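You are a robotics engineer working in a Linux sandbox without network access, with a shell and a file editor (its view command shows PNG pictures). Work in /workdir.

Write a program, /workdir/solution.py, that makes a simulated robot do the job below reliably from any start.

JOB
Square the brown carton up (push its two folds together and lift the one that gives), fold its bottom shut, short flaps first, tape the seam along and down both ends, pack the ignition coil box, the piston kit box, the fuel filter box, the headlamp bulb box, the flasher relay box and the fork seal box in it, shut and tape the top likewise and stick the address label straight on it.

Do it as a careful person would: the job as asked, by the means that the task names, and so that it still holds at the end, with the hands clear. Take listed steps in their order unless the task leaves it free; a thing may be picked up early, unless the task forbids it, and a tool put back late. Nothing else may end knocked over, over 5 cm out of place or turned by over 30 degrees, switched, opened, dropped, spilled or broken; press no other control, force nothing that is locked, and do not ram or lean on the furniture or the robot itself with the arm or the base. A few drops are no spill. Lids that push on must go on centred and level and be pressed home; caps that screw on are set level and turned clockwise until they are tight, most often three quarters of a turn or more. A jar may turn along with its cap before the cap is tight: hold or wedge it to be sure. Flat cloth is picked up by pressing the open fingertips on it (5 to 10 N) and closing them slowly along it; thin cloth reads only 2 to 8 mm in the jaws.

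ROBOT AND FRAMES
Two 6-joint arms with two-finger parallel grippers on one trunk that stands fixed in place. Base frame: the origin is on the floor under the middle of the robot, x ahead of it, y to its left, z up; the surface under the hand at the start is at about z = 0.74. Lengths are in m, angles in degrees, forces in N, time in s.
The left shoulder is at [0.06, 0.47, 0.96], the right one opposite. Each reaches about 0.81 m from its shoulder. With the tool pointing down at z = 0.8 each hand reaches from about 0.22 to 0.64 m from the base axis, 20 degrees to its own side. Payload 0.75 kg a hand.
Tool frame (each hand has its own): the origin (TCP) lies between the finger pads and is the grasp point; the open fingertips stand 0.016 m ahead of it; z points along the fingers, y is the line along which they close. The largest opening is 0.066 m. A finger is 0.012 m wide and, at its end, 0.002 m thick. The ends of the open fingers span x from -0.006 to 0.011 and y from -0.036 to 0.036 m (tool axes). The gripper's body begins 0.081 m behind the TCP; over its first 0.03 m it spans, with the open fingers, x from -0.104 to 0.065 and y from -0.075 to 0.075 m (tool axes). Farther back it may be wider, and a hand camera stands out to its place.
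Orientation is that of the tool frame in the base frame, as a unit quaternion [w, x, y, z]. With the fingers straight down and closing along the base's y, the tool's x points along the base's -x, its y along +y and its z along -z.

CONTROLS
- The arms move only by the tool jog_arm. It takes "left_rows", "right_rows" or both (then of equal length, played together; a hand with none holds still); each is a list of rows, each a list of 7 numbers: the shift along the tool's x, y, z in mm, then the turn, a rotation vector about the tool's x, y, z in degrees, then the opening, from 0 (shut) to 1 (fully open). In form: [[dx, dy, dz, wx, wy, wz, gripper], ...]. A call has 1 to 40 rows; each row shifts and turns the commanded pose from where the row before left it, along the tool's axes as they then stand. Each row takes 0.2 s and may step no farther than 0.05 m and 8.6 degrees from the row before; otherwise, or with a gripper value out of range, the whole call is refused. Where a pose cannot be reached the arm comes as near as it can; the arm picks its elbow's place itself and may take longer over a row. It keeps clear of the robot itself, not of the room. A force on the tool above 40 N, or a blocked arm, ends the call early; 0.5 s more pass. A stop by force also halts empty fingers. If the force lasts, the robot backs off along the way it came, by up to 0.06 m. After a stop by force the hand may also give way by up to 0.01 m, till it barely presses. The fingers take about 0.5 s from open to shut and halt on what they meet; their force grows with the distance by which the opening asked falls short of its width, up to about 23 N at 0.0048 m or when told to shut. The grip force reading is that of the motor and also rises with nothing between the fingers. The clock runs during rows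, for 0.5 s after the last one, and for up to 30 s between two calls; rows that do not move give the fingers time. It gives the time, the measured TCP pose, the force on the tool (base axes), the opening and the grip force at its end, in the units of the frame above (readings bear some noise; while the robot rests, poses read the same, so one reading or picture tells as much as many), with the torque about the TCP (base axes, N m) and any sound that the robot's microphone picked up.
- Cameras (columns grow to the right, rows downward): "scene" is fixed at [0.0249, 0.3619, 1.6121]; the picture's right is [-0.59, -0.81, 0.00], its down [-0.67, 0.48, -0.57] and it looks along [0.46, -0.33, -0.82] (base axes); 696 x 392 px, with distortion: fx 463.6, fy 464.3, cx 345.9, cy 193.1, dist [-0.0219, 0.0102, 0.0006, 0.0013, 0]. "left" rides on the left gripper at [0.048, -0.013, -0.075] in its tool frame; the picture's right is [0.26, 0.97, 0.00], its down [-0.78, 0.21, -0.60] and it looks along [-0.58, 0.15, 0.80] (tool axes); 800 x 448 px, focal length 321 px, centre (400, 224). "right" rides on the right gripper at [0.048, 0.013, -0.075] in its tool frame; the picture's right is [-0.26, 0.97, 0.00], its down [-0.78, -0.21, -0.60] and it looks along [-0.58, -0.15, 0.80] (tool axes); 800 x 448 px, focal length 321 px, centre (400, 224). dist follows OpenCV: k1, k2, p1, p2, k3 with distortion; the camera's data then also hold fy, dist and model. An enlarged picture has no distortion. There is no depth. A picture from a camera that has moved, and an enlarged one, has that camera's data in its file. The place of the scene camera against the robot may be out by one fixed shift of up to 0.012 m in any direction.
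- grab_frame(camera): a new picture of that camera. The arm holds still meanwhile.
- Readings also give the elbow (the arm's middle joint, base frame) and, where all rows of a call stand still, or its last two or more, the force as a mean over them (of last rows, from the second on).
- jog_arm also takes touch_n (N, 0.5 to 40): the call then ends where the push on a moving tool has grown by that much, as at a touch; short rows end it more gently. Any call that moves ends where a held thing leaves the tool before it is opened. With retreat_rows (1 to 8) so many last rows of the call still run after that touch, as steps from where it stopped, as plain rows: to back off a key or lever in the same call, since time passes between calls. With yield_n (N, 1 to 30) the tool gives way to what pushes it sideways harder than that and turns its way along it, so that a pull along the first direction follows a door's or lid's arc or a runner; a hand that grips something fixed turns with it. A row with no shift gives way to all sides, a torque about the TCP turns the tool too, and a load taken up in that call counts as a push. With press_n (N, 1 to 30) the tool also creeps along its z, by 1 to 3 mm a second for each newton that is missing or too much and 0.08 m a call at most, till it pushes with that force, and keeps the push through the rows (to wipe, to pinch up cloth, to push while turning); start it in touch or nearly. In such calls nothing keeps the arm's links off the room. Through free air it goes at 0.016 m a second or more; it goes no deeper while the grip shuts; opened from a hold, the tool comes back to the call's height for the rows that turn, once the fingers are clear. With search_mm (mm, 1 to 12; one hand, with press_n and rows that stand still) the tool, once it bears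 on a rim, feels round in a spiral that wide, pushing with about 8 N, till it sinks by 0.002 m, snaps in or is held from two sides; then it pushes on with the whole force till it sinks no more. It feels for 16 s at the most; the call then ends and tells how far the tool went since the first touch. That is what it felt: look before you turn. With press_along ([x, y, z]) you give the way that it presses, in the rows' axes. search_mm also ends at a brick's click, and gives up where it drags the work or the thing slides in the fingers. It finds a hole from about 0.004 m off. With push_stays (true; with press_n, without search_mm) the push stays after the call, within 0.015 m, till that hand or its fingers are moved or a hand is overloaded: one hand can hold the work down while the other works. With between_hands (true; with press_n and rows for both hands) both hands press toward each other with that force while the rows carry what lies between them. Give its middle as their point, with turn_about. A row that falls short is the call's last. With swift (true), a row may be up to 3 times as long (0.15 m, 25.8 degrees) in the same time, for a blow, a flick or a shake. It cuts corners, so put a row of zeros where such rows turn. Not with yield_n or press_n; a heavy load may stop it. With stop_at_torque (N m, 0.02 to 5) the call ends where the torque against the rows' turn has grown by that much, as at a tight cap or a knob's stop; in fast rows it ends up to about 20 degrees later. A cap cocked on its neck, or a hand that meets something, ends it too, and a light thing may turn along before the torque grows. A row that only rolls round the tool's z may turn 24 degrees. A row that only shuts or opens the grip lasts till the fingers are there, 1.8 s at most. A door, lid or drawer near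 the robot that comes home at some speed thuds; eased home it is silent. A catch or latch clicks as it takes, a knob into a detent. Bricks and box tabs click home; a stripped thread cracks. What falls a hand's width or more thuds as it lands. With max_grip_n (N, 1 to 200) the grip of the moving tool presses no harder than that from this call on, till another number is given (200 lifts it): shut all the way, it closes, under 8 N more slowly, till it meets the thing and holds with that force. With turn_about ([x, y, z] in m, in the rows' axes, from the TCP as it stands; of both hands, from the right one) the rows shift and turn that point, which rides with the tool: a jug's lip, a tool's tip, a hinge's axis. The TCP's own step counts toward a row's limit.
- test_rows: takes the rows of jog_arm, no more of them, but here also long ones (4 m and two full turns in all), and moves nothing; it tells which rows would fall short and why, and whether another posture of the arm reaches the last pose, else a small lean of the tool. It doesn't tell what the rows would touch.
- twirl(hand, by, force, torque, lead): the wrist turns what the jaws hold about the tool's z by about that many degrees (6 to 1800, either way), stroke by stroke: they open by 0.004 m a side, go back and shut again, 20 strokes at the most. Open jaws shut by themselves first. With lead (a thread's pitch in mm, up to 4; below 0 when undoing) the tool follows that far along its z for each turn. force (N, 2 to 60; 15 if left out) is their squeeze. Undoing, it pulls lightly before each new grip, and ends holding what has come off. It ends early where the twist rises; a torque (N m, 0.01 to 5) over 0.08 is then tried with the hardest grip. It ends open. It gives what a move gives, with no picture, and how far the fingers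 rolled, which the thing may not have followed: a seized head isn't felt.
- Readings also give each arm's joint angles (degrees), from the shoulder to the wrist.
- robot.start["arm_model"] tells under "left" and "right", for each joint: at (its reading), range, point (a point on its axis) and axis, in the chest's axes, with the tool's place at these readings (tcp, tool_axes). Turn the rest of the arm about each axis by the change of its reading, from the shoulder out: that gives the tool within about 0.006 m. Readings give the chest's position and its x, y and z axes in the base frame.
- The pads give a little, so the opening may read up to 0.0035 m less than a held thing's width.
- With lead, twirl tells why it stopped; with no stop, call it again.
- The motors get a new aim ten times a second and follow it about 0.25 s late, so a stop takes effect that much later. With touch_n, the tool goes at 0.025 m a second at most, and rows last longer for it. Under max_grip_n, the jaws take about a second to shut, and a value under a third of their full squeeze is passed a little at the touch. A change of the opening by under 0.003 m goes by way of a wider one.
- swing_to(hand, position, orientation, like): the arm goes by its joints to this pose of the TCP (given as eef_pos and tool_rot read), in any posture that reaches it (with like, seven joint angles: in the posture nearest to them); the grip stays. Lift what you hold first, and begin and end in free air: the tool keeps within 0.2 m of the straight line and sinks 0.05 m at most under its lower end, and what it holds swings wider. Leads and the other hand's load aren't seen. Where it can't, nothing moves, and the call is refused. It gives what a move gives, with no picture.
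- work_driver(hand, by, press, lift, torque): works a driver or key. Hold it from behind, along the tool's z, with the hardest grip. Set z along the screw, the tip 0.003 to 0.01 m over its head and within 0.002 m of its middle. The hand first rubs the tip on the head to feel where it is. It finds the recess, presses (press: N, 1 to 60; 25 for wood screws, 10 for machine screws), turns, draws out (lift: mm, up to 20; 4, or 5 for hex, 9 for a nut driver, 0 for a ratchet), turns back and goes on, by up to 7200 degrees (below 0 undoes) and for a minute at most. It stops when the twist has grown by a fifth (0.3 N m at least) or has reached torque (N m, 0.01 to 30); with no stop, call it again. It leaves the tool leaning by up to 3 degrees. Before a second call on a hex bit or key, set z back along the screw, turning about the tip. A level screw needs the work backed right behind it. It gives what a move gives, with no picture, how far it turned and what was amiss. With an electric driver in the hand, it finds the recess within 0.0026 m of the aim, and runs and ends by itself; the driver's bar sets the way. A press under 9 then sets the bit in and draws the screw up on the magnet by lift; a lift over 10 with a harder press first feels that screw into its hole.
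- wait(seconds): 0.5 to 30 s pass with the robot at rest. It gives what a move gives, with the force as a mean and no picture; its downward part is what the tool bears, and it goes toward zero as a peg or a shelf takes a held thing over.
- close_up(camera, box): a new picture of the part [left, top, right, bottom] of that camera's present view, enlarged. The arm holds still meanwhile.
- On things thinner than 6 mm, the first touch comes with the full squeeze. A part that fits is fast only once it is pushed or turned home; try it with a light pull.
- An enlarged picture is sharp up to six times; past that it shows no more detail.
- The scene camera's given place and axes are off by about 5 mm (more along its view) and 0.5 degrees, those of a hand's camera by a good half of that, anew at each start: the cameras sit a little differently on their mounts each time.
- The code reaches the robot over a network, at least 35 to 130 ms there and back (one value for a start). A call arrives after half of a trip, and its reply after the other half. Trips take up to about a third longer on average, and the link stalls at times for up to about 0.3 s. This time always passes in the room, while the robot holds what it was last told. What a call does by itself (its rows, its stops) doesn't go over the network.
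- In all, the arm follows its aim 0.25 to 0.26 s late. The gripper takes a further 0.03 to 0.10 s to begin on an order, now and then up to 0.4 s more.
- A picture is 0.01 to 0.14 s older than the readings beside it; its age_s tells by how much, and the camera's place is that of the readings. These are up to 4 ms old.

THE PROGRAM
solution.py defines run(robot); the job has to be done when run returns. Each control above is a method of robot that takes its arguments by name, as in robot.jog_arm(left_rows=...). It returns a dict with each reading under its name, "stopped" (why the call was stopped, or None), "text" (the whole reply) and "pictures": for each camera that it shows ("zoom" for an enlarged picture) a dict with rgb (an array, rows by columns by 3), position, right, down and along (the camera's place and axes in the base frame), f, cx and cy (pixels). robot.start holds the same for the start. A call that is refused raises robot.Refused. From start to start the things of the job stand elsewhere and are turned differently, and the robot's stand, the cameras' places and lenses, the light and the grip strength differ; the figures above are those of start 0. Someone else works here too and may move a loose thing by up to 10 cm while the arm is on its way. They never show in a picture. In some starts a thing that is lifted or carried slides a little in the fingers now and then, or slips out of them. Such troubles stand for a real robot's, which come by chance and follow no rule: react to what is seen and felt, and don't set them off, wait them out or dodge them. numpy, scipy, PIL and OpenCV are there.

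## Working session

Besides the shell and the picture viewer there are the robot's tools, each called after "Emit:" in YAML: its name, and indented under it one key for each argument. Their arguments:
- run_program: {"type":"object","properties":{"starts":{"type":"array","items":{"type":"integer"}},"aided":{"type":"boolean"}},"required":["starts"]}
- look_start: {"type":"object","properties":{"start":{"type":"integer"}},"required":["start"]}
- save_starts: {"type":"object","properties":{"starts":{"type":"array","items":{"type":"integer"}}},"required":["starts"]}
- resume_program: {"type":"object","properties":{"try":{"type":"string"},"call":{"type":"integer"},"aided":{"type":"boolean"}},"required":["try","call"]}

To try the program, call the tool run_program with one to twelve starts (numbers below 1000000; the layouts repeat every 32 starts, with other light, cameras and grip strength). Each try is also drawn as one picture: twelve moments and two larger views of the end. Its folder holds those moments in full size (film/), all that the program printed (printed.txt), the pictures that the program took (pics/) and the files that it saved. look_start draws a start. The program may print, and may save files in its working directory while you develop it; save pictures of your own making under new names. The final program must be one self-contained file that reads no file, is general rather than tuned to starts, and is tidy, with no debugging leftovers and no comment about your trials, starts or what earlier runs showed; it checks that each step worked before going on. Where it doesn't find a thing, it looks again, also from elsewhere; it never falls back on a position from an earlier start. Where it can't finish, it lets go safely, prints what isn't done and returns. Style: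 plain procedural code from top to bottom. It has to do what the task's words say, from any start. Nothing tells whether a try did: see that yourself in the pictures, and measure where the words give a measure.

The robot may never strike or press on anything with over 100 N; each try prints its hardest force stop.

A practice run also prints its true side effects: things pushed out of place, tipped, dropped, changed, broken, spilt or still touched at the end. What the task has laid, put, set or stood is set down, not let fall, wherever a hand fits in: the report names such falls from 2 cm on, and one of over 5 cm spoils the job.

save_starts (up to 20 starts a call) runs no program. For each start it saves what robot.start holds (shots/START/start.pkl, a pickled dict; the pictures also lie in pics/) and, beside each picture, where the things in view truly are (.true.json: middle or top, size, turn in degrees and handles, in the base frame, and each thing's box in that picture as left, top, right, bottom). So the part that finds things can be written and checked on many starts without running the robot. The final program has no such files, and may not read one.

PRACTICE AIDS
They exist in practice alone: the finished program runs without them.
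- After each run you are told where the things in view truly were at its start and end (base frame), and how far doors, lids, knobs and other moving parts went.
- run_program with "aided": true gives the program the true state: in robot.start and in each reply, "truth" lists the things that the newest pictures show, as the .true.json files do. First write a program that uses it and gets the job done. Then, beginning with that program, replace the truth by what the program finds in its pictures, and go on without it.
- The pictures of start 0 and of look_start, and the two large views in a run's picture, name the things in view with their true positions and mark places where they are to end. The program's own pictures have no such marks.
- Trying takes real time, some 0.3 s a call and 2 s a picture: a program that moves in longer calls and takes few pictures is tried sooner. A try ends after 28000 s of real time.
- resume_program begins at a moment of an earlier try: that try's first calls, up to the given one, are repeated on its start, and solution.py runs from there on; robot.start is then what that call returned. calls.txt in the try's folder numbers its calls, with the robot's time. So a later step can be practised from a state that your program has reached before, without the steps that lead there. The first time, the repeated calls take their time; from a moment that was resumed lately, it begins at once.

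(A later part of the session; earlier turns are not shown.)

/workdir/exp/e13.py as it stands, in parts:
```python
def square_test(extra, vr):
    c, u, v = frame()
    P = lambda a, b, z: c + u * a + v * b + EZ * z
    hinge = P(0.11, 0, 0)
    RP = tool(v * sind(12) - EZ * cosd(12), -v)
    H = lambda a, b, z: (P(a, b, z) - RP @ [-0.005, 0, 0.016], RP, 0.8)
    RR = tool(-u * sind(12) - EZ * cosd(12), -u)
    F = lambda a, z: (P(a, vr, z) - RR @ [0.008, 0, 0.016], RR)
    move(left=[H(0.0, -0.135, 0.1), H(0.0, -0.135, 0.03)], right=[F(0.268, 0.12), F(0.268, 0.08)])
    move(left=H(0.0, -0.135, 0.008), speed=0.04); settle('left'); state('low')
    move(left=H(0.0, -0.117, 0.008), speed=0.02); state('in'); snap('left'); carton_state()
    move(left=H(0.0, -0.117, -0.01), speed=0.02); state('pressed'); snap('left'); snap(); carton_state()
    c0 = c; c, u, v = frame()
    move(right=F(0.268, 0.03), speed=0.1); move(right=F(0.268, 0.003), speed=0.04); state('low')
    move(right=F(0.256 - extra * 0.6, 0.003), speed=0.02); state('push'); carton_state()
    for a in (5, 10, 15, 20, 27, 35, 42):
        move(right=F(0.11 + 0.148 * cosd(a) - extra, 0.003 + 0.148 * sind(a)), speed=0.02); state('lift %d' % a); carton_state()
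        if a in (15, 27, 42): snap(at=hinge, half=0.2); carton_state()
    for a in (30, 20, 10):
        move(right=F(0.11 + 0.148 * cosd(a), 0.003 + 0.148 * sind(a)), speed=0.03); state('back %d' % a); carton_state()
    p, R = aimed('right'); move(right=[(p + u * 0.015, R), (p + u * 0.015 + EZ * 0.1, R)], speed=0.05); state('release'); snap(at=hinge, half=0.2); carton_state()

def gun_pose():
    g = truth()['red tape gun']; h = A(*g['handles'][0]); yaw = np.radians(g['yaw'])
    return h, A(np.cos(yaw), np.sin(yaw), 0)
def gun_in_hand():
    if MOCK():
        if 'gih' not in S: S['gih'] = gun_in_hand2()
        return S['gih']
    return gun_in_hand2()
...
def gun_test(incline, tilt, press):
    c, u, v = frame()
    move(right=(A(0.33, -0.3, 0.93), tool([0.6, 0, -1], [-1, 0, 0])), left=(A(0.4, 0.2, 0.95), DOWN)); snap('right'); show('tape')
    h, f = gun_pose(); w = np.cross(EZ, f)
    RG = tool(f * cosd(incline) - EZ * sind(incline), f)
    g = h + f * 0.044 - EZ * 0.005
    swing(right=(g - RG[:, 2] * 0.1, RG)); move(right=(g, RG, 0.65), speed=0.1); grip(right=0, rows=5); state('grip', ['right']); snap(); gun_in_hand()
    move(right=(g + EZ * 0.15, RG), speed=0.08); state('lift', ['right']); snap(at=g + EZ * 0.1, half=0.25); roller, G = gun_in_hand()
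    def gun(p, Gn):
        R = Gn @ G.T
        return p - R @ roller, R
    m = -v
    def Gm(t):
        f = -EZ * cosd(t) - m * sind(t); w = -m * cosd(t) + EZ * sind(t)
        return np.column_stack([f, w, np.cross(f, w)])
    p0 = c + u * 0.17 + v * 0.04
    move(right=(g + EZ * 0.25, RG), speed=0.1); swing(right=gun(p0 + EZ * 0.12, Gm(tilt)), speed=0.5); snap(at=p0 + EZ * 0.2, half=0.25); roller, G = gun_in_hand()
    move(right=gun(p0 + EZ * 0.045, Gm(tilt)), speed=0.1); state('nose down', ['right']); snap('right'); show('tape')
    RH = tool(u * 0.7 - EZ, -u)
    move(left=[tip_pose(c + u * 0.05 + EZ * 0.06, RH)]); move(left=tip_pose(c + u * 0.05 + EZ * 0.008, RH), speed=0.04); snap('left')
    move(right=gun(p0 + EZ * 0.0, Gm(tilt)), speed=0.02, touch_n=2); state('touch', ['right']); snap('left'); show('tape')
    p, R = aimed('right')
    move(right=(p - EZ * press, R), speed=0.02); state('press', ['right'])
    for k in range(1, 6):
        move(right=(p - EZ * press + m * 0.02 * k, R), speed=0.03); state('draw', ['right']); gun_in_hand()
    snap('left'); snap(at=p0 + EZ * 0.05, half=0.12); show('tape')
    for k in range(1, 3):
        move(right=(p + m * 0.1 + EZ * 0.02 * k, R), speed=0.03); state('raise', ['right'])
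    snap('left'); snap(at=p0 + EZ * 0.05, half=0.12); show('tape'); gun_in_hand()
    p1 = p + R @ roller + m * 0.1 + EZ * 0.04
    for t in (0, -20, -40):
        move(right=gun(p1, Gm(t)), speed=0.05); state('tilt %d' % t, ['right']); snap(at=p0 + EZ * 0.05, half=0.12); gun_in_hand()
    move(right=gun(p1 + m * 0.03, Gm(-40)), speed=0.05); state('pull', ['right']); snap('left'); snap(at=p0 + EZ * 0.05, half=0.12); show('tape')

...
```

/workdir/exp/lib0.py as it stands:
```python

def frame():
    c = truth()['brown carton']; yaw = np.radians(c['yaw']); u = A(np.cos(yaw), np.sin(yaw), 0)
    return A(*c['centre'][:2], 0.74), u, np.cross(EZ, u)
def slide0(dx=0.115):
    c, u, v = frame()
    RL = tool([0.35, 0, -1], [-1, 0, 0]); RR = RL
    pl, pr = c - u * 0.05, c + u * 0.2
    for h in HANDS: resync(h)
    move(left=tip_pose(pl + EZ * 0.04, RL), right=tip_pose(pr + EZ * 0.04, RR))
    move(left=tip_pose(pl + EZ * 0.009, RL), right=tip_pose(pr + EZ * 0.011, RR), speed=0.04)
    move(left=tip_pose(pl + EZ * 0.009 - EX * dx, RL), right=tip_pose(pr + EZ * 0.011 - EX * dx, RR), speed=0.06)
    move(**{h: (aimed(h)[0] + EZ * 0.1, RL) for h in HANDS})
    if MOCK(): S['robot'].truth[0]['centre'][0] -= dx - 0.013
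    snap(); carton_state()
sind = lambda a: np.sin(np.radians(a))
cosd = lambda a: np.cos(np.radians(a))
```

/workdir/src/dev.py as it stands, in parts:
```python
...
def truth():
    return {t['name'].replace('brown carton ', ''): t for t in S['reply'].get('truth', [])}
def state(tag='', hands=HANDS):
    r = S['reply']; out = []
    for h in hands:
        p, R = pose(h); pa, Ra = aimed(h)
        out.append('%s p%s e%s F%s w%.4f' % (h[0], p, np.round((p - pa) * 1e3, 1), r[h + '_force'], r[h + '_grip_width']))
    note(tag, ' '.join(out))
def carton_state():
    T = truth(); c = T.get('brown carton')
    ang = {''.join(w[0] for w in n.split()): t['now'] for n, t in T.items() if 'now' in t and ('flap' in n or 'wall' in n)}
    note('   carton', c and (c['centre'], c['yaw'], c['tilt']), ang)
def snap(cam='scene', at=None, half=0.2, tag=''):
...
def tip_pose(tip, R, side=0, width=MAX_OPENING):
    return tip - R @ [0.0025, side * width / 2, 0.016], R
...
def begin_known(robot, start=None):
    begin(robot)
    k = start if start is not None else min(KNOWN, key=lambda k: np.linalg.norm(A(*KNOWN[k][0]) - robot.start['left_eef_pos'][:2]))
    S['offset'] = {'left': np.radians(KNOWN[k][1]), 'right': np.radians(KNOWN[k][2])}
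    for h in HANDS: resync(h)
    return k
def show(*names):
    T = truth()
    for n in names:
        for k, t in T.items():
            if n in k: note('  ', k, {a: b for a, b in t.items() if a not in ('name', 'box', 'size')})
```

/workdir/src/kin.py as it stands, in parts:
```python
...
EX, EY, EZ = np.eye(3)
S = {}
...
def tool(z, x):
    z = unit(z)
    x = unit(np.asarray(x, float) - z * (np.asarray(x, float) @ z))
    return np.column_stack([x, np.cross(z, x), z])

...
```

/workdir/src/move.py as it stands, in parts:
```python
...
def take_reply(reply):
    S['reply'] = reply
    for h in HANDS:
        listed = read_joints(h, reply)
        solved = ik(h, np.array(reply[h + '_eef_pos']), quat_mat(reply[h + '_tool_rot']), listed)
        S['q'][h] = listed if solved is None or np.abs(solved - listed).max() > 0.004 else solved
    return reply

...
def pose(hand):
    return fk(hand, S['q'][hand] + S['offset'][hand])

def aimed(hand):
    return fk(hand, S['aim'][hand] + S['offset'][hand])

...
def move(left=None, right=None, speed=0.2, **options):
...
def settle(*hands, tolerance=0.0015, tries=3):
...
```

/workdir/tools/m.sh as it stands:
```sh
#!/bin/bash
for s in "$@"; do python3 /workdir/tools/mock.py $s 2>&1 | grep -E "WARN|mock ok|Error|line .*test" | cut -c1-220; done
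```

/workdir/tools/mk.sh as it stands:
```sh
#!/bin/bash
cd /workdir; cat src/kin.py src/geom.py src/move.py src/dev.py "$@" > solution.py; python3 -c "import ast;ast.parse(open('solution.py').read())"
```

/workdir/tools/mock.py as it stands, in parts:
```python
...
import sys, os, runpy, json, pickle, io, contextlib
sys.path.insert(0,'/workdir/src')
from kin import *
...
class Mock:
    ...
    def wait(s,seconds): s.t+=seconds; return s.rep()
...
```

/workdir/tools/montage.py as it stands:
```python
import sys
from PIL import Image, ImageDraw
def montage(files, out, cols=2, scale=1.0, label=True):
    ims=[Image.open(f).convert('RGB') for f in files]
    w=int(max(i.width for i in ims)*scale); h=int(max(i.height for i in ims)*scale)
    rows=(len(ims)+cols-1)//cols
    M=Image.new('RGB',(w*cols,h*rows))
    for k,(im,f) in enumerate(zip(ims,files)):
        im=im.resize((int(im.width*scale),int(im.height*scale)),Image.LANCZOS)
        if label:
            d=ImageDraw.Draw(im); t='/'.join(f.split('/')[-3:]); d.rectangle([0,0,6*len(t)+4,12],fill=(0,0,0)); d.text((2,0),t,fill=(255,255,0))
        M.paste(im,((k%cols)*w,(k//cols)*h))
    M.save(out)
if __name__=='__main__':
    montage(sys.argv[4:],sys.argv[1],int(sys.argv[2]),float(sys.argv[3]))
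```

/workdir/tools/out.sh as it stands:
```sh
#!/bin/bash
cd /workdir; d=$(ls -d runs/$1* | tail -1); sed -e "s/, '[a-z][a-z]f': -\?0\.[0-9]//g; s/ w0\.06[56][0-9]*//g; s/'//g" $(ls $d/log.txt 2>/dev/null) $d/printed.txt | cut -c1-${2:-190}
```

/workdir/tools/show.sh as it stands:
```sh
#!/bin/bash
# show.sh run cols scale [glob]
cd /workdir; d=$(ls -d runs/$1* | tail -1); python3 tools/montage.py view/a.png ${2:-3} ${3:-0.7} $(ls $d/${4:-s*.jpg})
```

```bash
cd /workdir && tools/out.sh 025_start1 175| head -24; tools/out.sh 025_start0 175| grep -v carton | head -8; tools/out.sh 025_start5 150; tools/show.sh 025_start1 4 0.5; cp view/a.png view/b.png; tools/show.sh 025_start5 4 0.5
```

```text
8 low l p[0.316 0.049 0.763] e[-0.5 -1.1  0.1] F[-1.7, 2.8, 1.1] w0.0532 r p[ 0.372 -0.23   0.833] e[-1.5 -0.5 -1. ] F[-1.0, -0.4, 0.9]
10 in l p[0.333 0.049 0.761] e[-1.7 -0.6 -1.2] F[-2.9, 4.4, 2.3] w0.0532 r p[ 0.372 -0.23   0.833] e[-1.  -1.3 -1. ] F[-0.9, -0.7, 1.7]
10    carton ([0.462, 0.05, 0.742], -90.0, 0) {fbf: 0.0, lw: 2.0, bw: 178.0}
12 pressed l p[0.336 0.045 0.759] e[ 1.4 -4.6 14.5] F[-8.4, 10.3, 22.7] w0.0538 r p[ 0.371 -0.23   0.833] e[-1.5 -1.1 -1.3] F[-0.6, -1.1, 0.1]
12    carton ([0.466, 0.047, 0.742], -90.0, 0) {fbf: -0.2, lw: 2.0, bw: 178.0}
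14 low l p[0.337 0.045 0.759] e[ 1.8 -5.  14.5] F[-8.0, 8.9, 23.1] w0.0538 r p[ 0.379 -0.234  0.756] e[-0.  -1.6 -0.7] F[-1.7, -1.7, 4.7]
16 push l p[0.338 0.045 0.759] e[ 3.2 -4.8 14.8] F[-6.7, 8.8, 21.7] w0.0537 r p[ 0.385 -0.226  0.757] e[  5.7 -13.1  -0.4] F[-6.3, -11.5, 10.0]
16    carton ([0.467, 0.048, 0.742], -89.0, 0) {fbf: -0.1, lw: 2.0, bw: 178.0}
17 lift 5 l p[0.338 0.045 0.76 ] e[ 3.1 -5.1 14.9] F[-7.3, 10.1, 23.0] w0.0541 r p[ 0.385 -0.225  0.764] e[  6.2 -15.9  -5.6] F[0.9, -6.7, -6.8]
17    carton ([0.468, 0.049, 0.745], -89.0, 0) {fbf: -1.9, lbf: 2.2, lw: 3.5, bw: 176.5}
18 lift 10 l p[0.338 0.045 0.76 ] e[ 3.6 -5.  14.9] F[-6.3, 8.1, 21.2] w0.0539 r p[ 0.378 -0.207  0.782] e[-0.8  0.8 -0.8] F[-0.4, 0.6, -2.7]
18    carton ([0.468, 0.049, 0.742], -89.0, 0) {fbf: -0.1, bbf: -1.1, lw: 2.0, bw: 178.0}
20 lift 15 l p[0.338 0.045 0.759] e[ 3.6 -5.2 14.8] F[-6.8, 8.9, 22.2] w0.0537 r p[ 0.379 -0.206  0.794] e[ 0.2 -0.8 -1. ] F[-0.2, -0.2, -3.0]
20    carton ([0.468, 0.049, 0.742], -89.0, 0) {fbf: -0.1, bbf: -1.1, lw: 2.0, bw: 178.0}
20    carton ([0.468, 0.049, 0.742], -89.0, 0) {fbf: -0.1, bbf: -1.1, lw: 2.0, bw: 178.0}
21 lift 20 l p[0.338 0.045 0.76 ] e[ 3.7 -5.3 14.9] F[-6.6, 7.9, 21.0] w0.0537 r p[ 0.379 -0.201  0.807] e[-0.  -0.  -0.6] F[0.5, -0.4, -3.2]
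21    carton ([0.468, 0.049, 0.742], -89.0, 0) {fbf: -0.1, bbf: -1.1, lw: 2.0, bw: 178.0}
23 lift 27 l p[0.339 0.044 0.759] e[ 3.8 -5.7 14.5] F[-6.4, 7.9, 21.4] w0.0537 r p[ 0.38  -0.195  0.823] e[ 0.5 -1.2 -1.5] F[-0.5, -0.1, -2.7]
23    carton ([0.469, 0.049, 0.742], -89.0, 0) {fbf: -0.1, bbf: -1.1, lw: 2.0, bw: 178.0}
23    carton ([0.469, 0.049, 0.742], -89.0, 0) {fbf: -0.1, bbf: -1.1, lw: 2.0, bw: 178.0}
25 lift 35 l p[0.339 0.044 0.759] e[ 3.8 -5.8 14.5] F[-6.4, 8.6, 21.2] w0.0537 r p[ 0.379 -0.183  0.84 ] e[-0.4  0.1 -1.6] F[0.7, -0.5, -3.3]
25    carton ([0.469, 0.049, 0.742], -89.0, 0) {fbf: -0.1, bbf: -1.1, lw: 2.0, bw: 178.0}
26 lift 42 l p[0.339 0.044 0.759] e[ 3.9 -5.9 14.5] F[-5.8, 8.4, 20.8] w0.0537 r p[ 0.379 -0.172  0.855] e[ 0.2  0.5 -0.9] F[0.5, 1.0, -3.1]
26    carton ([0.469, 0.049, 0.742], -89.0, 0) {fbf: -0.1, bbf: -1.1, lw: 2.0, bw: 178.0}
6 low l p[0.35  0.06  0.762] e[-0.5  0.5 -1. ] F[-0.4, 0.1, 1.4] w0.0532 r p[ 0.393 -0.224  0.833] e[ 0.1 -1.3 -1. ] F[-0.2, 0.1, 2.5]
8 in l p[0.368 0.059 0.762] e[-0.7  0.6 -0.4] F[-2.3, 4.3, 1.5] w0.0527 r p[ 0.392 -0.224  0.833] e[-0.1 -1.4 -1.3] F[0.5, 0.2, 1.3]
10 pressed l p[0.373 0.053 0.761] e[ 3.8 -5.1 16.8] F[-8.8, 9.4, 24.5] w0.0547 r p[ 0.392 -0.224  0.832] e[-0.4 -1.5 -2. ] F[-0.4, 0.4, 0.5]
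11 stopped stopped in row 3 (right hand): the force on the tool passed its limit at 40 N (the readings are from after the stop); the commanded pose is now the me
15 stopped stopped in row 6 (right hand): the force on the tool passed its limit at 40 N (the readings are from after the stop); the commanded pose is now the me
17 low l p[0.374 0.052 0.761] e[ 5.4 -6.8 16.9] F[-6.1, 6.0, 21.8] w0.0543 r p[ 0.412 -0.214  0.804] e[-0.7 -0.  -0.3] F[0.0, -0.1, 3.5]
20 push l p[0.375 0.051 0.762] e[ 6.2 -7.1 17.1] F[-6.0, 7.7, 21.4] w0.0540 r p[ 0.404 -0.192  0.769] e[ 5.2  7.6 12.5] F[-4.9, -4.4, 20.2]
21 lift 5 l p[0.375 0.051 0.762] e[ 6.2 -7.2 17.2] F[-7.1, 7.4, 21.4] w0.0543 r p[ 0.4   -0.19   0.771] e[0.4 0.6 1.2] F[-1.7, -0.7, -3.6]
4    red tape gun {centre: [0.414, -0.285, 0.769], yaw: -6.0, tilt: 0, foot_top_z: [0.74, 0.798], handles: [[0.319, -0.292, 0.769]]}
12 grip r p[ 0.362 -0.297  0.763] e[-0.8 -0.8 -0.7] F[-0.3, 0.6, 5.9] w0.0218
12    in hand: handle [-0.043 -0.001 -0.005] d [ 0.094 -0.017 -0.   ] incline 90.24742853842223
15 lift r p[ 0.36  -0.298  0.909] e[-2.7 -1.2 -5.4] F[-0.3, 0.5, -7.7] w0.0218
15    in hand: handle [-0.033 -0.001 -0.021] d [ 0.086 -0.018  0.035] incline 68.08106174161956
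29    in hand: handle [-0.031 -0.001 -0.022] d [ 0.087 -0.017  0.035] incline 68.07500043760332
30 nose down r p[ 0.365 -0.112  0.959] e[-1.  -0.7 -5.3] F[1.0, 0.2, -1.3] w0.0218
30    red tape gun {centre: [0.403, -0.121, 0.915], yaw: -2.0, tilt: 89, foot_top_z: [0.748, 1.081], handles: [[0.35, -0.12, 0.994]]}
37 stopped stopped in row 3 (right hand): the force on the tool changed by as much as was asked; the commanded pose now lies on the rows line, as far 
38 touch r p[ 0.364 -0.111  0.958] e[ 0.3 -0.1  0.1] F[0.1, -1.3, 2.9] w0.0218
38    red tape gun {centre: [0.403, -0.119, 0.914], yaw: 0.0, tilt: 89, foot_top_z: [0.748, 1.08], handles: [[0.349, -0.12, 0.992]]}
39 press r p[ 0.364 -0.11   0.958] e[0.1 1.  4.5] F[0.9, -0.3, 5.5] w0.0218
41 draw r p[ 0.347 -0.111  0.957] e[3.  0.2 3.8] F[4.0, 1.6, 0.0] w0.0218
41    in hand: handle [-0.032 -0.001 -0.023] d [ 0.087 -0.016  0.035] incline 67.99024171983446
42 draw r p[ 0.326 -0.111  0.957] e[ 2.3 -0.1  3.5] F[4.4, 1.4, -0.6] w0.0218
42    in hand: handle [-0.032 -0.    -0.022] d [ 0.087 -0.016  0.035] incline 68.04199015192772
44 draw r p[ 0.307 -0.112  0.956] e[ 2.5 -0.9  3.2] F[4.3, 1.3, -0.3] w0.0218
44    in hand: handle [-0.032 -0.001 -0.023] d [ 0.087 -0.017  0.035] incline 68.08386760677098
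45 draw r p[ 0.285 -0.111  0.956] e[ 1.4 -0.   3. ] F[4.4, 1.8, -0.3] w0.0218
45    in hand: handle [-0.032 -0.001 -0.022] d [ 0.087 -0.016  0.035] incline 68.12363949754824
46 draw r p[ 0.265 -0.11   0.956] e[1.2 0.6 2.6] F[4.3, 2.5, -2.1] w0.0218
46    in hand: handle [-0.033 -0.001 -0.022] d [ 0.087 -0.017  0.035] incline 68.13386917928612
46    red tape gun {centre: [0.305, -0.118, 0.914], yaw: 1.0, tilt: 89, foot_top_z: [0.748, 1.079], handles: [[0.249, -0.119, 0.991]]}
48 raise r p[ 0.261 -0.111  0.972] e[-2.6 -0.6 -5.7] F[0.0, 0.5, -7.7] w0.0218
49 raise r p[ 0.262 -0.112  0.993] e[-2.2 -0.9 -5.2] F[0.4, -0.1, -7.3] w0.0218
49    red tape gun {centre: [0.3, -0.121, 0.949], yaw: -2.0, tilt: 88, foot_top_z: [0.783, 1.116], handles: [[0.248, -0.12, 1.028]]}
49    in hand: handle [-0.032 -0.001 -0.022] d [ 0.087 -0.016  0.035] incline 68.17859323312403
52 tilt 0 r p[ 0.347 -0.111  1.011] e[-1.3 -0.6 -5.9] F[-3.9, -1.3, -4.1] w0.0218
52    in hand: handle [-0.032 -0.002 -0.022] d [ 0.087 -0.016  0.035] incline 67.94399711602962
54 tilt -20 r p[ 0.414 -0.111  1.   ] e[-1.4 -1.1 -5.2] F[-4.1, -1.9, -3.5] w0.0218
54    in hand: handle [-0.032 -0.004 -0.022] d [ 0.087 -0.016  0.034] incline 68.50716971149437
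56 tilt -40 r p[ 0.473 -0.111  0.964] e[-1.9 -1.5 -6.5] F[-5.2, -1.4, -4.2] w0.0218
56    in hand: handle [-0.032 -0.004 -0.022] d [ 0.087 -0.016  0.034] incline 68.52802725904199
57 pull r p[ 0.444 -0.11   0.963] e[-1.3  0.5 -7.3] F[6.9, 2.2, -6.6] w0.0218
57    red tape gun {centre: [0.424, -0.119, 0.908], yaw: -178.0, tilt: 90, foot_top_z: [0.751, 1.066], handles: [[0.471, -0.118, 0.991]]}
```

View /workdir/view/b.png

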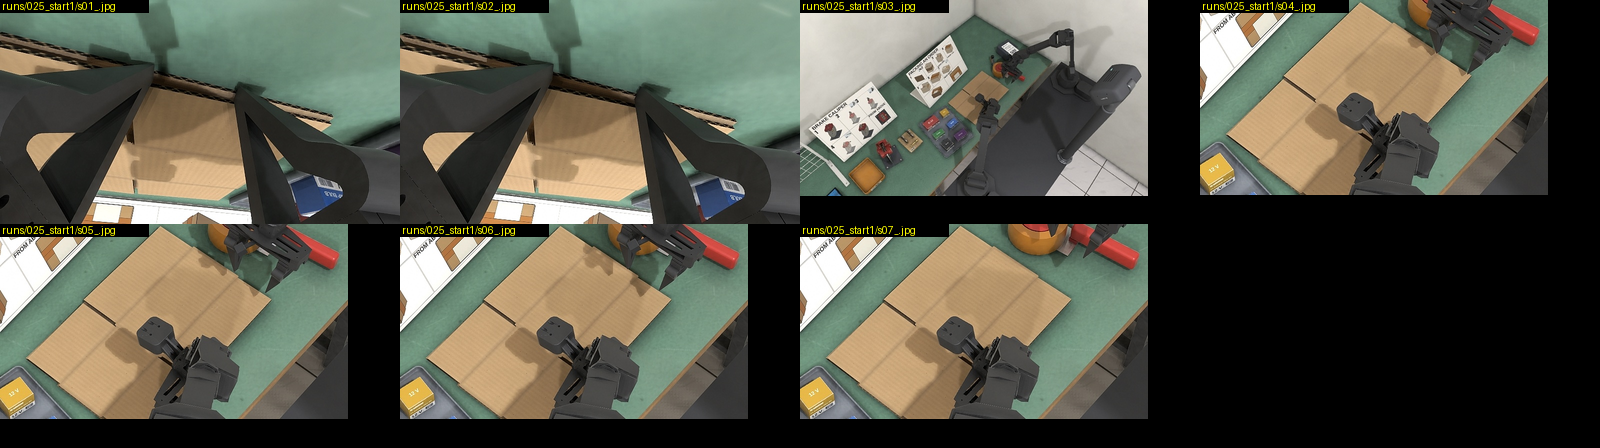

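View /workdir/view/a.png

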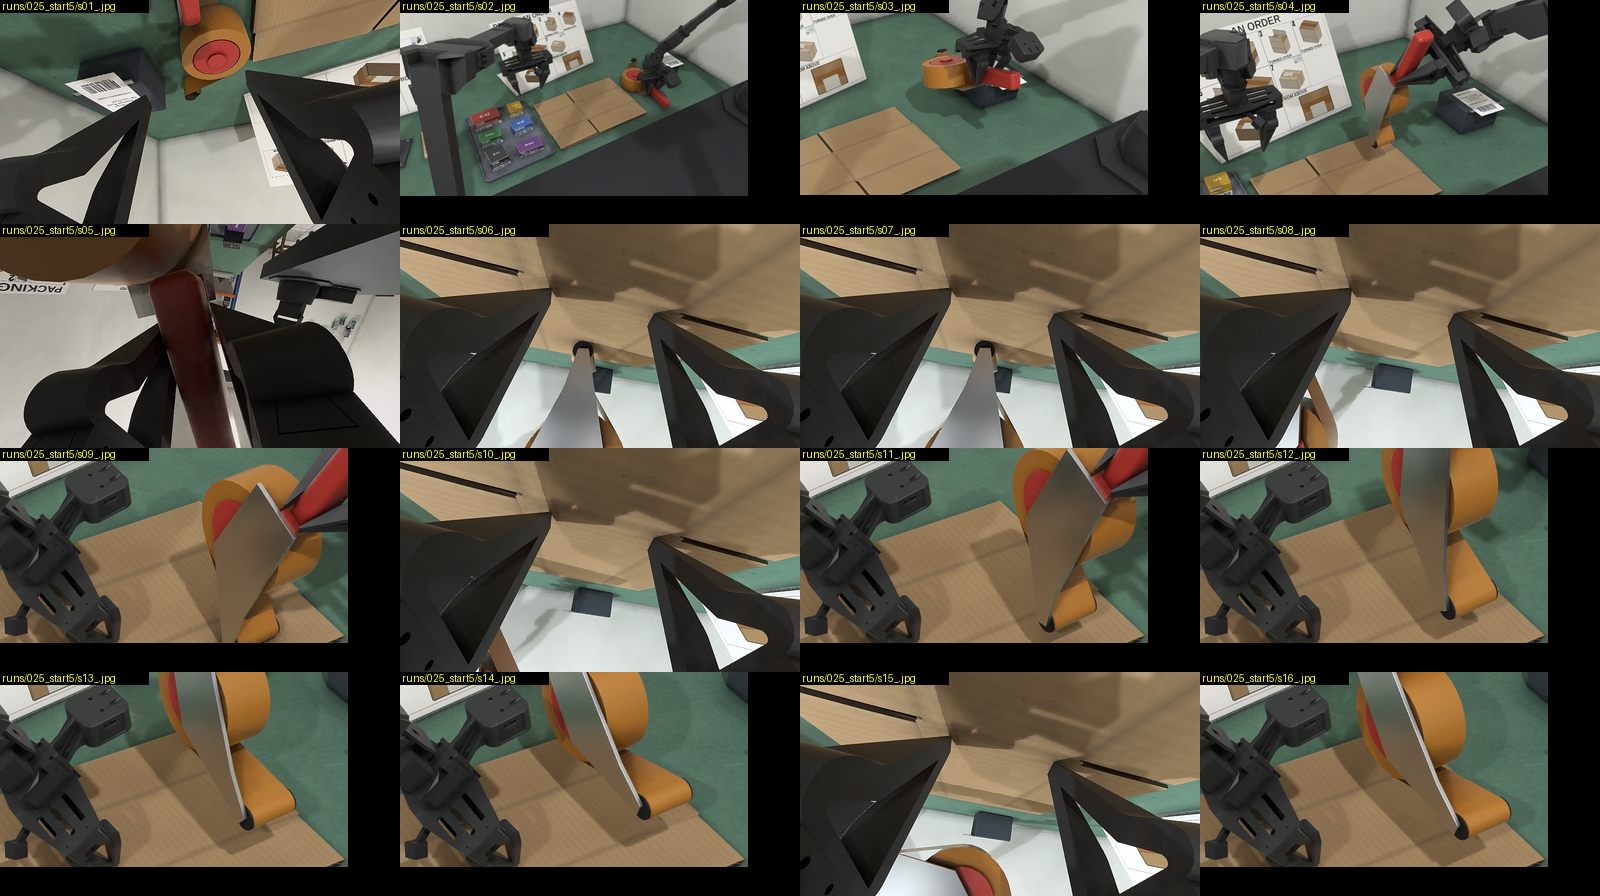

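```bash
cd /workdir && python3 - <<'E'
s=open('exp/e13.py').read()
a=s.index('def square_test'); b=s.index('def gun_pose'); c=s.index("    RH = tool(u * 0.7 - EZ, -u)")
sq='''def square_test(extra, vr):
    c, u, v = frame()
    P = lambda a, b, z: c + u * a + v * b + EZ * z
    hinge = P(0.11, 0, 0)
    RP = tool(v * sind(12) - EZ * cosd(12), -v)
    H = lambda a, b, z: (P(a, b, z) - RP @ [-0.005, 0, 0.016], RP, 0.8)
    RR = tool(-u * sind(22) - EZ * cosd(22), -v); side = int(np.sign(RR[:, 1] @ u))
    F = lambda a, z: tip_pose(P(a, vr, z), RR, side)
    move(left=[H(0.0, -0.135, 0.1), H(0.0, -0.135, 0.03)], right=[F(0.268, 0.12), F(0.268, 0.08)])
    move(left=H(0.0, -0.135, 0.008), speed=0.04); settle('left'); state('low')
    move(left=H(0.0, -0.117, 0.008), speed=0.02); state('in')
    move(left=[H(0.0, -0.1175, 0.004), H(-0.003, -0.123, -0.008)], speed=0.02); state('pressed'); snap('left'); snap(); carton_state()
    c0 = c; c, u, v = frame()
    move(right=F(0.268, 0.03), speed=0.1); move(right=F(0.268, 0.002), speed=0.04); state('low')
    move(right=F(0.256 - 0.012, 0.002), speed=0.02); state('push'); carton_state()
    for a in (5, 10, 15, 20, 27, 35, 42):
        move(right=F(0.11 + 0.148 * cosd(a) - extra, 0.002 + 0.148 * sind(a - 2)), speed=0.02); state('lift %d' % a); carton_state()
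        if a in (15, 27, 42): snap(at=hinge, half=0.2); carton_state()
    for a in (30, 20, 10):
        move(right=F(0.11 + 0.148 * cosd(a) - 0.01, 0.003 + 0.148 * sind(a)), speed=0.03); state('back %d' % a); carton_state()
    p, R = aimed('right'); move(right=[(p + u * 0.025, R), (p + u * 0.025 + EZ * 0.1, R)], speed=0.05); state('release'); snap(at=hinge, half=0.2); carton_state()

'''
tail='''    RH = tool(u * 0.7 - EZ, -u)
    move(left=[tip_pose(c + u * 0.03 + EZ * 0.06, RH)]); move(left=tip_pose(c + u * 0.03 + EZ * 0.006, RH), speed=0.04)
    for tilt, press in ((25, 0.016), (50, 0.008), (0, 0.016), (-30, 0.008), (-55, 0.008)):
        p0 = c + u * 0.17 + v * (0.1 if tilt > 0 else 0.04 if tilt > -40 else 0.0)
        move(right=gun(p0 + EZ * 0.055, Gm(tilt)), speed=0.1)
        move(right=gun(p0 + EZ * 0.0, Gm(tilt)), speed=0.02, touch_n=2); state('touch %d' % tilt, ['right'])
        p, R = aimed('right')
        move(right=(p - EZ * press, R), speed=0.02); take_reply(S['robot'].wait(seconds=1)); state('press', ['right']); snap('left')
        move(right=(p - EZ * press + m * 0.05, R), speed=0.03); state('draw', ['right']); gun_in_hand()
        move(right=(p + m * 0.05 + EZ * 0.03, R), speed=0.03); state('raise', ['right']); snap('left'); snap(at=p0 + EZ * 0.03, half=0.12); show('tape')

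def run(robot):
    k = begin_known(robot)
    {1: lambda: square_test(0.03, -0.108), 5: lambda: gun_test(90, 25, 0.005)}[k]()
'''
mid=s[b:c].replace("    h, f = gun_pose(); w = np.cross(EZ, f)\n","""    h, f = gun_pose(); w = np.cross(EZ, f)
    RV = tool(-EZ * cosd(20) + f * sind(20), -f); views = []
    for d in (0.13, 0.2, 0.06):
        move(right=(h + f * d + EZ * 0.12 + w * 0.01, RV)); pic = snap('right'); views.append((pic, S['q']['right'].copy(), pose('right'), truth().get('red tape gun')))
    pickle.dump(views, open('views.pkl', 'wb'))
""")
open('exp/e14.py','w').write(sq+mid+tail)
E
tools/mk.sh exp/lib0.py exp/e14.py; tools/m.sh 1 5
```

```text
mock ok, t=33
WARN call 10 {'right q5': -6} | gun_test move(right=(g + EZ * 0.25, RG), speed=0.1); swing(right=gun(p0 + EZ * 
WARN call 11 {'right q5': -8} | gun_test move(right=(g + EZ * 0.25, RG), speed=0.1); swing(right=gun(p0 + EZ * 
mock ok, t=99
```

Emit:
run_program:
  starts: [1,5]
  aided: true

```text
start 1: the program ran to its end; ended at 39 s after 29 calls; force stops 1, the hardest at 44 N; side effects: post carton front bottom is still touched; picture: runs/026_start1/film.png
truly, at the start (base frame, m): brown carton middle [0.46, 0.05, 0.742], turned -90.0 degrees; ignition coil box middle [0.557, 0.342, 0.764], turned -96.0 degrees; brown carton inside top [0.415, 0.05, 0.818], turned -90.0 degrees; piston kit box middle [0.374, 0.379, 0.765], turned -94.0 degrees; fuel filter box middle [0.464, 0.364, 0.762], turned -101.0 degrees; headlamp bulb box middle [0.45, 0.255, 0.763], turned -95.0 degrees; flasher relay box middle [0.543, 0.232, 0.763], turned -102.0 degrees; fork seal box middle [0.36, 0.274, 0.756], turned -100.0 degrees; address label middle [0.538, -0.474, 0.815], turned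 -98.0 degrees; order tray middle [0.457, 0.309, 0.746], turned -98.0 degrees; brown carton back bottom flap middle [0.371, -0.1, 0.751], turned to 0.0 degrees (shut 90.0, open 0.0); new pad pin middle [0.537, 0.508, 0.766], turned 35.0 degrees; brown carton front bottom flap middle [0.371, 0.05, 0.742], turned to 0.0 degrees (shut 90.0, open 0.0); brown carton left bottom flap middle [0.375, 0.085, 0.748], turned to 0.0 degrees (shut 90.0, open 0.0); brown carton left wall middle [0.46, 0.085, 0.748], turned to 2.0 degrees (shut 90.0, open 0.0); brown carton back wall middle [0.46, -0.1, 0.751], turned to 178.0 degrees (shut 90.0, open 0.0)
truly, at the end (base frame, m): brown carton middle [0.469, 0.06, 0.742], turned -87.0 degrees; ignition coil box middle [0.557, 0.342, 0.764], turned -96.0 degrees; brown carton inside top [0.425, 0.058, 0.819], turned -87.0 degrees; piston kit box middle [0.374, 0.379, 0.765], turned -94.0 degrees; fuel filter box middle [0.464, 0.364, 0.762], turned -101.0 degrees; headlamp bulb box middle [0.45, 0.255, 0.763], turned -95.0 degrees; flasher relay box middle [0.543, 0.232, 0.763], turned -102.0 degrees; fork seal box middle [0.36, 0.274, 0.756], turned -100.0 degrees; address label middle [0.538, -0.474, 0.815], turned -98.0 degrees; brown carton front bottom flap middle [0.381, 0.055, 0.742], turned to -0.2 degrees (shut 90.0, open 0.0); brown carton left bottom flap middle [0.383, 0.091, 0.748], turned to 0.6 degrees (shut 90.0, open 0.0); brown carton left wall middle [0.468, 0.095, 0.748], turned to 2.0 degrees (shut 90.0, open 0.0); brown carton back bottom flap middle [0.388, -0.094, 0.752], turned to -0.9 degrees (shut 90.0, open 0.0); brown carton back wall middle [0.477, -0.09, 0.751], turned to 178.0 degrees (shut 90.0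, open 0.0); red tape gun middle [0.455, -0.307, 0.769], turned 7.0 degrees; brown carton left top flap middle [0.552, 0.099, 0.748], turned to -0.1 degrees (shut 90.0, open 0.0)
truly, parts that move: brown carton back bottom flap turns from 90 (shut) to 0 (open) degrees: 0 at the start, -4.6 to 0 on the way, -0.9 at the end; brown carton front bottom flap turns from 90 (shut) to 0 (open) degrees: 0 at the start, -4.1 to 0 on the way, -0.2 at the end; brown carton left bottom flap turns from 90 (shut) to 0 (open) degrees: 0 at the start, 0 to 2.9 on the way, 0.6 at the end; brown carton left wall turns from 90 (shut) to 0 (open) degrees: 2 at the start, 2 to 8.4 on the way, 2 at the end; brown carton back wall turns from 90 (shut) to 0 (open) degrees: 178 at the start, 171.6 to 178 on the way, 178 at the end; brown carton left top flap turns from 90 (shut) to 0 (open) degrees: 0 at the start, -0.1 to 0 on the way, -0.1 at the end; brown carton back top flap turns from 90 (shut) to 0 (open) degrees: 0 at the start, 0 to 0 on the way, 0 at the end; brown carton right bottom flap turns from 90 (shut) to 0 (open) degrees: 5.1 at the start, 1 to 5.1 on the way, 1 at the end

start 5: the program crashed; ended at 88 s after 68 calls; force stops 0; side effects: post carton left is still touched; post gun is still touched; picture: runs/026_start5/film.png
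truly, at the start (base frame, m): brown carton middle [0.41, 0.05, 0.742], turned -90.0 degrees; ignition coil box middle [0.526, 0.341, 0.764], turned -87.0 degrees; brown carton inside top [0.365, 0.05, 0.818], turned -90.0 degrees; piston kit box middle [0.339, 0.352, 0.765], turned -85.0 degrees; fuel filter box middle [0.431, 0.35, 0.762], turned -92.0 degrees; headlamp bulb box middle [0.433, 0.24, 0.763], turned -86.0 degrees; flasher relay box middle [0.528, 0.231, 0.763], turned -93.0 degrees; fork seal box middle [0.34, 0.246, 0.756], turned -91.0 degrees; address label middle [0.455, -0.461, 0.815], turned -93.0 degrees; new pad pin middle [0.487, 0.508, 0.766], turned 35.0 degrees; order tray middle [0.432, 0.295, 0.746], turned -89.0 degrees; new brake pad middle [0.55, 0.485, 0.783], turned -90.0 degrees; pad holder middle [0.525, 0.51, 0.753], turned -90.0 degrees; new brake pad middle [0.55, 0.535, 0.783], turned -90.0 degrees; brown carton back bottom flap middle [0.321, -0.1, 0.751], turned to 0.0 degrees (shut 90.0, open 0.0); brown carton front bottom flap middle [0.321, 0.05, 0.742], turned to 0.0 degrees (shut 90.0, open 0.0)
truly, at the end (base frame, m): brown carton middle [0.416, 0.044, 0.742], turned -90.0 degrees; ignition coil box middle [0.526, 0.341, 0.764], turned -87.0 degrees; brown carton inside top [0.371, 0.044, 0.818], turned -90.0 degrees; piston kit box middle [0.339, 0.352, 0.765], turned -85.0 degrees; fuel filter box middle [0.431, 0.35, 0.762], turned -92.0 degrees; headlamp bulb box middle [0.433, 0.24, 0.763], turned -86.0 degrees; flasher relay box middle [0.528, 0.231, 0.763], turned -93.0 degrees; fork seal box middle [0.34, 0.246, 0.756], turned -91.0 degrees; address label middle [0.455, -0.461, 0.815], turned -93.0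 degrees; brown carton left wall middle [0.416, 0.079, 0.748], turned to 2.0 degrees (shut 90.0, open 0.0); red tape gun middle [0.486, -0.126, 0.917], turned -173.0 degrees; brown carton front bottom flap middle [0.327, 0.044, 0.742], turned to 0.1 degrees (shut 90.0, open 0.0); brown carton left bottom flap middle [0.331, 0.079, 0.748], turned to 0.0 degrees (shut 90.0, open 0.0); brown carton left top flap middle [0.501, 0.078, 0.748], turned to 0.0 degrees (shut 90.0, open 0.0); brown carton back wall middle [0.415, -0.106, 0.751], turned to 178.0 degrees (shut 90.0, open 0.0); brown carton back bottom flap middle [0.326, -0.106, 0.751], turned to 0.0 degrees (shut 90.0, open 0.0)
truly, parts that move: brown carton back bottom flap turns from 90 (shut) to 0 (open) degrees: 0 at the start, 0 to 0 on the way, 0 at the end; brown carton front bottom flap turns from 90 (shut) to 0 (open) degrees: 0 at the start, 0 to 0.1 on the way, 0.1 at the end; brown carton left wall turns from 90 (shut) to 0 (open) degrees: 2 at the start, 2 to 2 on the way, 2 at the end; brown carton left bottom flap turns from 90 (shut) to 0 (open) degrees: 0 at the start, 0 to 0 on the way, 0 at the end; brown carton right bottom flap turns from 90 (shut) to 0 (open) degrees: -0 at the start, -0 to -0 on the way, -0 at the end; brown carton left top flap turns from 90 (shut) to 0 (open) degrees: 0 at the start, 0 to 0 on the way, 0 at the end; brown carton right wall turns from 90 (shut) to 0 (open) degrees: 2 at the start, 2 to 2 on the way, 2 at the end; brown carton right top flap turns from 90 (shut) to 0 (open) degrees: -0 at the start, -0 to -0 on the way, -0 at the end
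Traceback (most recent call last):
  File "solution.py", line 396, in run
    {1: lambda: square_test(0.03, -0.108), 5: lambda: gun_test(90, 25, 0.005)}[k]()
    ~~~~~~~~~~~~~~~~~~~~~~~~~~~~~~~~~~~~~~~~~~~~~~~~~~~~~~~~~~~~~~~~~~~~~~~~~~~~~^^
  File "solution.py", line 396, in <lambda>
    {1: lambda: square_test(0.03, -0.108), 5: lambda: gun_test(90, 25, 0.005)}[k]()
                                                      ~~~~~~~~^^^^^^^^^^^^^^^
  File "solution.py", line 387, in gun_test
    move(right=gun(p0 + EZ * 0.055, Gm(tilt)), speed=0.1)
    ~~~~^^^^^^^^^^^^^^^^^^^^^^^^^^^^^^^^^^^^^^^^^^^^^^^^^
  File "solution.py", line 211, in move
    return play({h: joint_path(h, poses[h]) for h in goals}, grips, **options)
                    ~~~~~~~~~~^^^^^^^^^^^^^
  File "solution.py", line 152, in joint_path
    raise ValueError('%s hand cannot reach %s %s %s' % (hand, np.round(p, 3), np.round(R.T, 2).tolist(), q if q is None else np.degrees(q).round()))
ValueError: right hand cannot reach [ 0.571 -0.109  0.911] [[-0.75, -0.4, -0.53], [-0.57, -0.0, 0.82], [-0.33, 0.92, -0.23]] [  17.   74.  -68. -103.  -91.  141.]
```

```bash
cd /workdir && tools/out.sh 026_start1 175| head -16; grep -v "tape gun" runs/026_start5/log.txt | cut -c1-120| tail -32; python3 tools/montage.py view/a.png 4 0.5 $(ls runs/026_start5/s*.jpg | tail -12); python3 - <<'E'
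import pickle,numpy as np,cv2,sys
sys.path.insert(0,'/workdir/src')
from kin import *
V=pickle.load(open('/workdir/runs/026_start5/views.pkl','rb'))
CAMP=np.array([47.8,13.2,-75.2])/1e3; CAMR=np.array([[-0.2564,0.9666,0],[-0.7751,-0.2054,-0.5975],[-0.5774,-0.1536,0.8019]]).T
out=[]
for pic,q,(p,R),g in V:
    g=g or V[0][3]
    C=p+R@CAMP; Rc=R@CAMR
    yaw=np.radians(g['yaw']); f=np.array([np.cos(yaw),np.sin(yaw),0]); w=np.cross(EZ,f); h=np.array(g['handles'][0])
    a,b=np.meshgrid(np.arange(-0.08,0.28,0.00025),np.arange(0.09,-0.05,-0.00025))
    P=h+a[...,None]*f+b[...,None]*w; P[...,2]=0.795
    c=(P-C)@Rc; im=cv2.remap(pic['rgb'],(400-.5+321.2*c[...,0]/c[...,2]).astype('f4'),(224-.5+321.2*c[...,1]/c[...,2]).astype('f4'),cv2.INTER_CUBIC)[:,:,::-1].copy()
    for x in np.arange(-0.08,0.28,0.02):
        X=int((x+0.08)/0.00025); cv2.line(im,(X,0),(X,559),(255,255,0),1); cv2.putText(im,'%d'%round(x*1e3),(X+2,12),0,0.4,(0,255,255))
    for y in np.arange(-0.04,0.09,0.02):
        Y=int((0.09-y)/0.00025); cv2.line(im,(0,Y),(1439,Y),(255,255,0),1); cv2.putText(im,'%d'%round(y*1e3),(2,Y-2),0,0.4,(0,255,255))
    out.append(im); print(g)
cv2.imwrite('/workdir/view/b.png',np.vstack([out[1],out[2]]))
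E
```

```text
6 low l p[0.316 0.05  0.763] e[-0.5  0.2  0.3] F[0.0, 0.0, -3.3] w0.0532 r p[ 0.354 -0.193  0.847] e[-0.4  0.7 -0.2] F[0.5, 1.0, 2.4]
8 in l p[0.333 0.05  0.762] e[-1.5 -0.4 -0.9] F[-2.8, 3.6, 1.2] w0.0532 r p[ 0.354 -0.193  0.846] e[-0.7  0.5 -0.8] F[0.0, 0.1, 1.8]
10 pressed l p[0.334 0.048 0.759] e[ 5.5 -5.4 12.6] F[-1.1, 1.4, 22.1] w0.0536 r p[ 0.354 -0.193  0.846] e[-1.   0.3 -1.1] F[0.6, 0.8, 1.5]
10    carton ([0.464, 0.049, 0.742], -90.0, 0) {fbf: -0.1, lw: 2.0, bw: 178.0}
12 low l p[0.334 0.048 0.759] e[ 5.4 -5.4 12.6] F[-0.5, 1.3, 21.3] w0.0537 r p[ 0.359 -0.195  0.768] e[ 0.3 -0.8 -1. ] F[0.7, 1.2, 0.9]
14 push l p[0.334 0.048 0.759] e[ 5.6 -5.2 12.5] F[-0.9, 0.3, 21.4] w0.0533 r p[ 0.361 -0.184  0.767] e[  2.1 -13.7  -1.8] F[-10.6, -18.1, 15.0]
14    carton ([0.464, 0.049, 0.742], -90.0, 0) {fbf: -0.2, bw: 178.0, lw: 2.0}
16 lift 5 l p[0.337 0.05  0.759] e[ 8.  -2.9 12.6] F[-1.3, 3.9, 22.7] w0.0539 r p[ 0.37  -0.18   0.769] e[ 12.  -26.5  -8. ] F[-4.8, -16.3, 1.2]
16    carton ([0.467, 0.055, 0.742], -88.0, 0) {fbf: -0.2, bw: 177.6, lw: 2.4}
17 lift 10 l p[0.337 0.05  0.759] e[ 8.1 -2.6 12.6] F[-0.9, 3.0, 22.7] w0.0539 r p[ 0.371 -0.179  0.779] e[ 12.7 -27.2 -10.3] F[-0.7, -14.1, -5.2]
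17    carton ([0.467, 0.055, 0.742], -88.0, 0) {fbf: -0.2, bbf: -2.0, bw: 174.4, lw: 5.6}
19 lift 15 l p[0.336 0.051 0.759] e[ 7.7 -2.1 12.5] F[-2.9, 4.7, 23.7] w0.0534 r p[ 0.373 -0.178  0.791] e[ 14.4 -28.4 -11.6] F[0.8, -13.7, -7.8]
19    carton ([0.467, 0.056, 0.743], -88.0, 1) {fbf: -2.4, lbf: 2.9, bbf: -4.6, bw: 172.2, lw: 7.8}
19    carton ([0.467, 0.056, 0.743], -88.0, 1) {fbf: -2.3, rbf: 5.1, lbf: 2.8, bbf: -4.6, bw: 172.1, lw: 7.9}
20 lift 20 l p[0.337 0.051 0.761] e[ 8.4 -1.7 14.1] F[-4.4, 11.6, 26.9] w0.0524 r p[ 0.373 -0.177  0.798] e[ 14.8 -31.4 -17.3] F[4.5, -12.4, -13.8]
20    carton ([0.468, 0.056, 0.745], -88.0, 1) {fbf: -1.6, rbf: 4.4, lbf: 2.0, bbf: -3.8, bw: 171.6, lw: 8.4}
16 grip r p[ 0.362 -0.298  0.762] e[-0.6 -1.2 -1.7] F[-1.3, 0.3, 4.3] w0.0217
16    in hand: handle [-0.044 -0.001 -0.007] d [ 0.094 -0.017 -0.   ] incline 90.02944917733329
19 lift r p[ 0.36  -0.298  0.908] e[-2.5 -1.4 -5.6] F[0.2, 1.4, -6.9] w0.0216
19    in hand: handle [-0.032 -0.001 -0.023] d [ 0.086 -0.02   0.035] incline 67.62257946024734
33    in hand: handle [-0.03  -0.002 -0.025] d [ 0.086 -0.017  0.037] incline 66.57470449898403
34 nose down r p[ 0.364 -0.111  0.959] e[-0.6 -1.4 -4.9] F[0.7, 0.8, -1.9] w0.0216
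42 stopped stopped in row 4 (right hand): the force on the tool changed by as much as was asked; the commanded pose now 
44 touch 25 r p[ 0.424 -0.112  0.959] e[ 0.3 -0.8 -0.3] F[-1.3, -0.6, 2.9] w0.0216
47 press r p[ 0.425 -0.109  0.955] e[ 1.1  2.5 12.4] F[-1.5, -0.3, 10.8] w0.0216
49 draw r p[ 0.378 -0.111  0.954] e[ 3.8  0.2 10.6] F[3.6, 2.7, 3.4] w0.0216
49    in hand: handle [-0.031  0.001 -0.024] d [ 0.087 -0.02   0.035] incline 68.09435207627595
51 raise r p[ 0.372 -0.111  0.98 ] e[-1.4 -0.3 -8.7] F[-0.4, -0.6, -7.5] w0.0216
54 stopped stopped in row 3 (right hand): the force on the tool changed by as much as was asked; the commanded pose now 
56 touch 50 r p[ 0.353 -0.108  0.912] e[-0.8  0.3 -1.1] F[-2.9, -1.4, 0.4] w0.0216
58 press r p[ 0.355 -0.107  0.908] e[0.4 1.9 2.7] F[-2.6, -1.6, 3.1] w0.0216
61 draw r p[ 0.305 -0.108  0.908] e[ 1.2 -0.1  2.6] F[4.1, 2.4, -1.3] w0.0216
61    in hand: handle [-0.031  0.001 -0.025] d [ 0.086 -0.018  0.035] incline 67.82116927754174
63 raise r p[ 0.303 -0.11   0.936] e[-1.5 -1.4 -7.3] F[-0.6, 0.1, -8.0] w0.0216
67 stopped stopped in row 4 (right hand): the force on the tool changed by as much as was asked; the commanded pose now 
68 touch 0 r p[ 0.448 -0.112  0.971] e[-0.6 -0.6 -5.4] F[0.8, -0.2, -2.5] w0.0216
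71 press r p[ 0.45  -0.113  0.96 ] e[ 1.4 -1.3 -0.2] F[1.0, 0.4, 3.1] w0.0216
74 draw r p[ 0.4   -0.112  0.96 ] e[ 1.  -0.2 -0.7] F[4.5, 1.7, -1.2] w0.0216
74    in hand: handle [-0.031 -0.002 -0.024] d [ 0.087 -0.017  0.035] incline 67.9247428982641
76 raise r p[ 0.397 -0.111  0.998] e[-1.7  0.7 -8.7] F[0.0, 0.4, -6.6] w0.0216
79 stopped stopped in row 3 (right hand): the force on the tool changed by as much as was asked; the commanded pose now 
81 touch -30 r p[ 0.547 -0.112  0.95 ] e[-0.8 -0.3 -6. ] F[1.1, 0.1, -1.9] w0.0214
83 press r p[ 0.548 -0.113  0.94 ] e[-0.3 -1.1 -7.5] F[1.1, -0.7, -2.9] w0.0218
86 draw r p[ 0.497 -0.112  0.938] e[-0.8 -0.1 -9.9] F[7.8, 2.4, -6.2] w0.0218
86    in hand: handle [-0.031 -0.004 -0.024] d [ 0.087 -0.017  0.035] incline 67.97890394356669
88 raise r p[ 0.497 -0.112  0.975] e[ -1.3  -0.4 -10.5] F[0.7, -0.2, -7.4] w0.0218
{'name': 'red tape gun', 'centre': [0.414, -0.285, 0.769], 'size': [0.307, 0.125, 0.058], 'yaw': -6.0, 'tilt': 0, 'foot_top_z': [0.74, 0.798], 'handles': [[0.319, -0.292, 0.769]]}
{'name': 'red tape gun', 'centre': [0.414, -0.285, 0.769], 'size': [0.307, 0.125, 0.058], 'yaw': -6.0, 'tilt': 0, 'foot_top_z': [0.74, 0.798], 'handles': [[0.319, -0.292, 0.769]]}
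{'name': 'red tape gun', 'centre': [0.414, -0.285, 0.769], 'size': [0.307, 0.125, 0.058], 'yaw': -6.0, 'tilt': 0, 'foot_top_z': [0.74, 0.798], 'handles': [[0.319, -0.292, 0.769]]}
```

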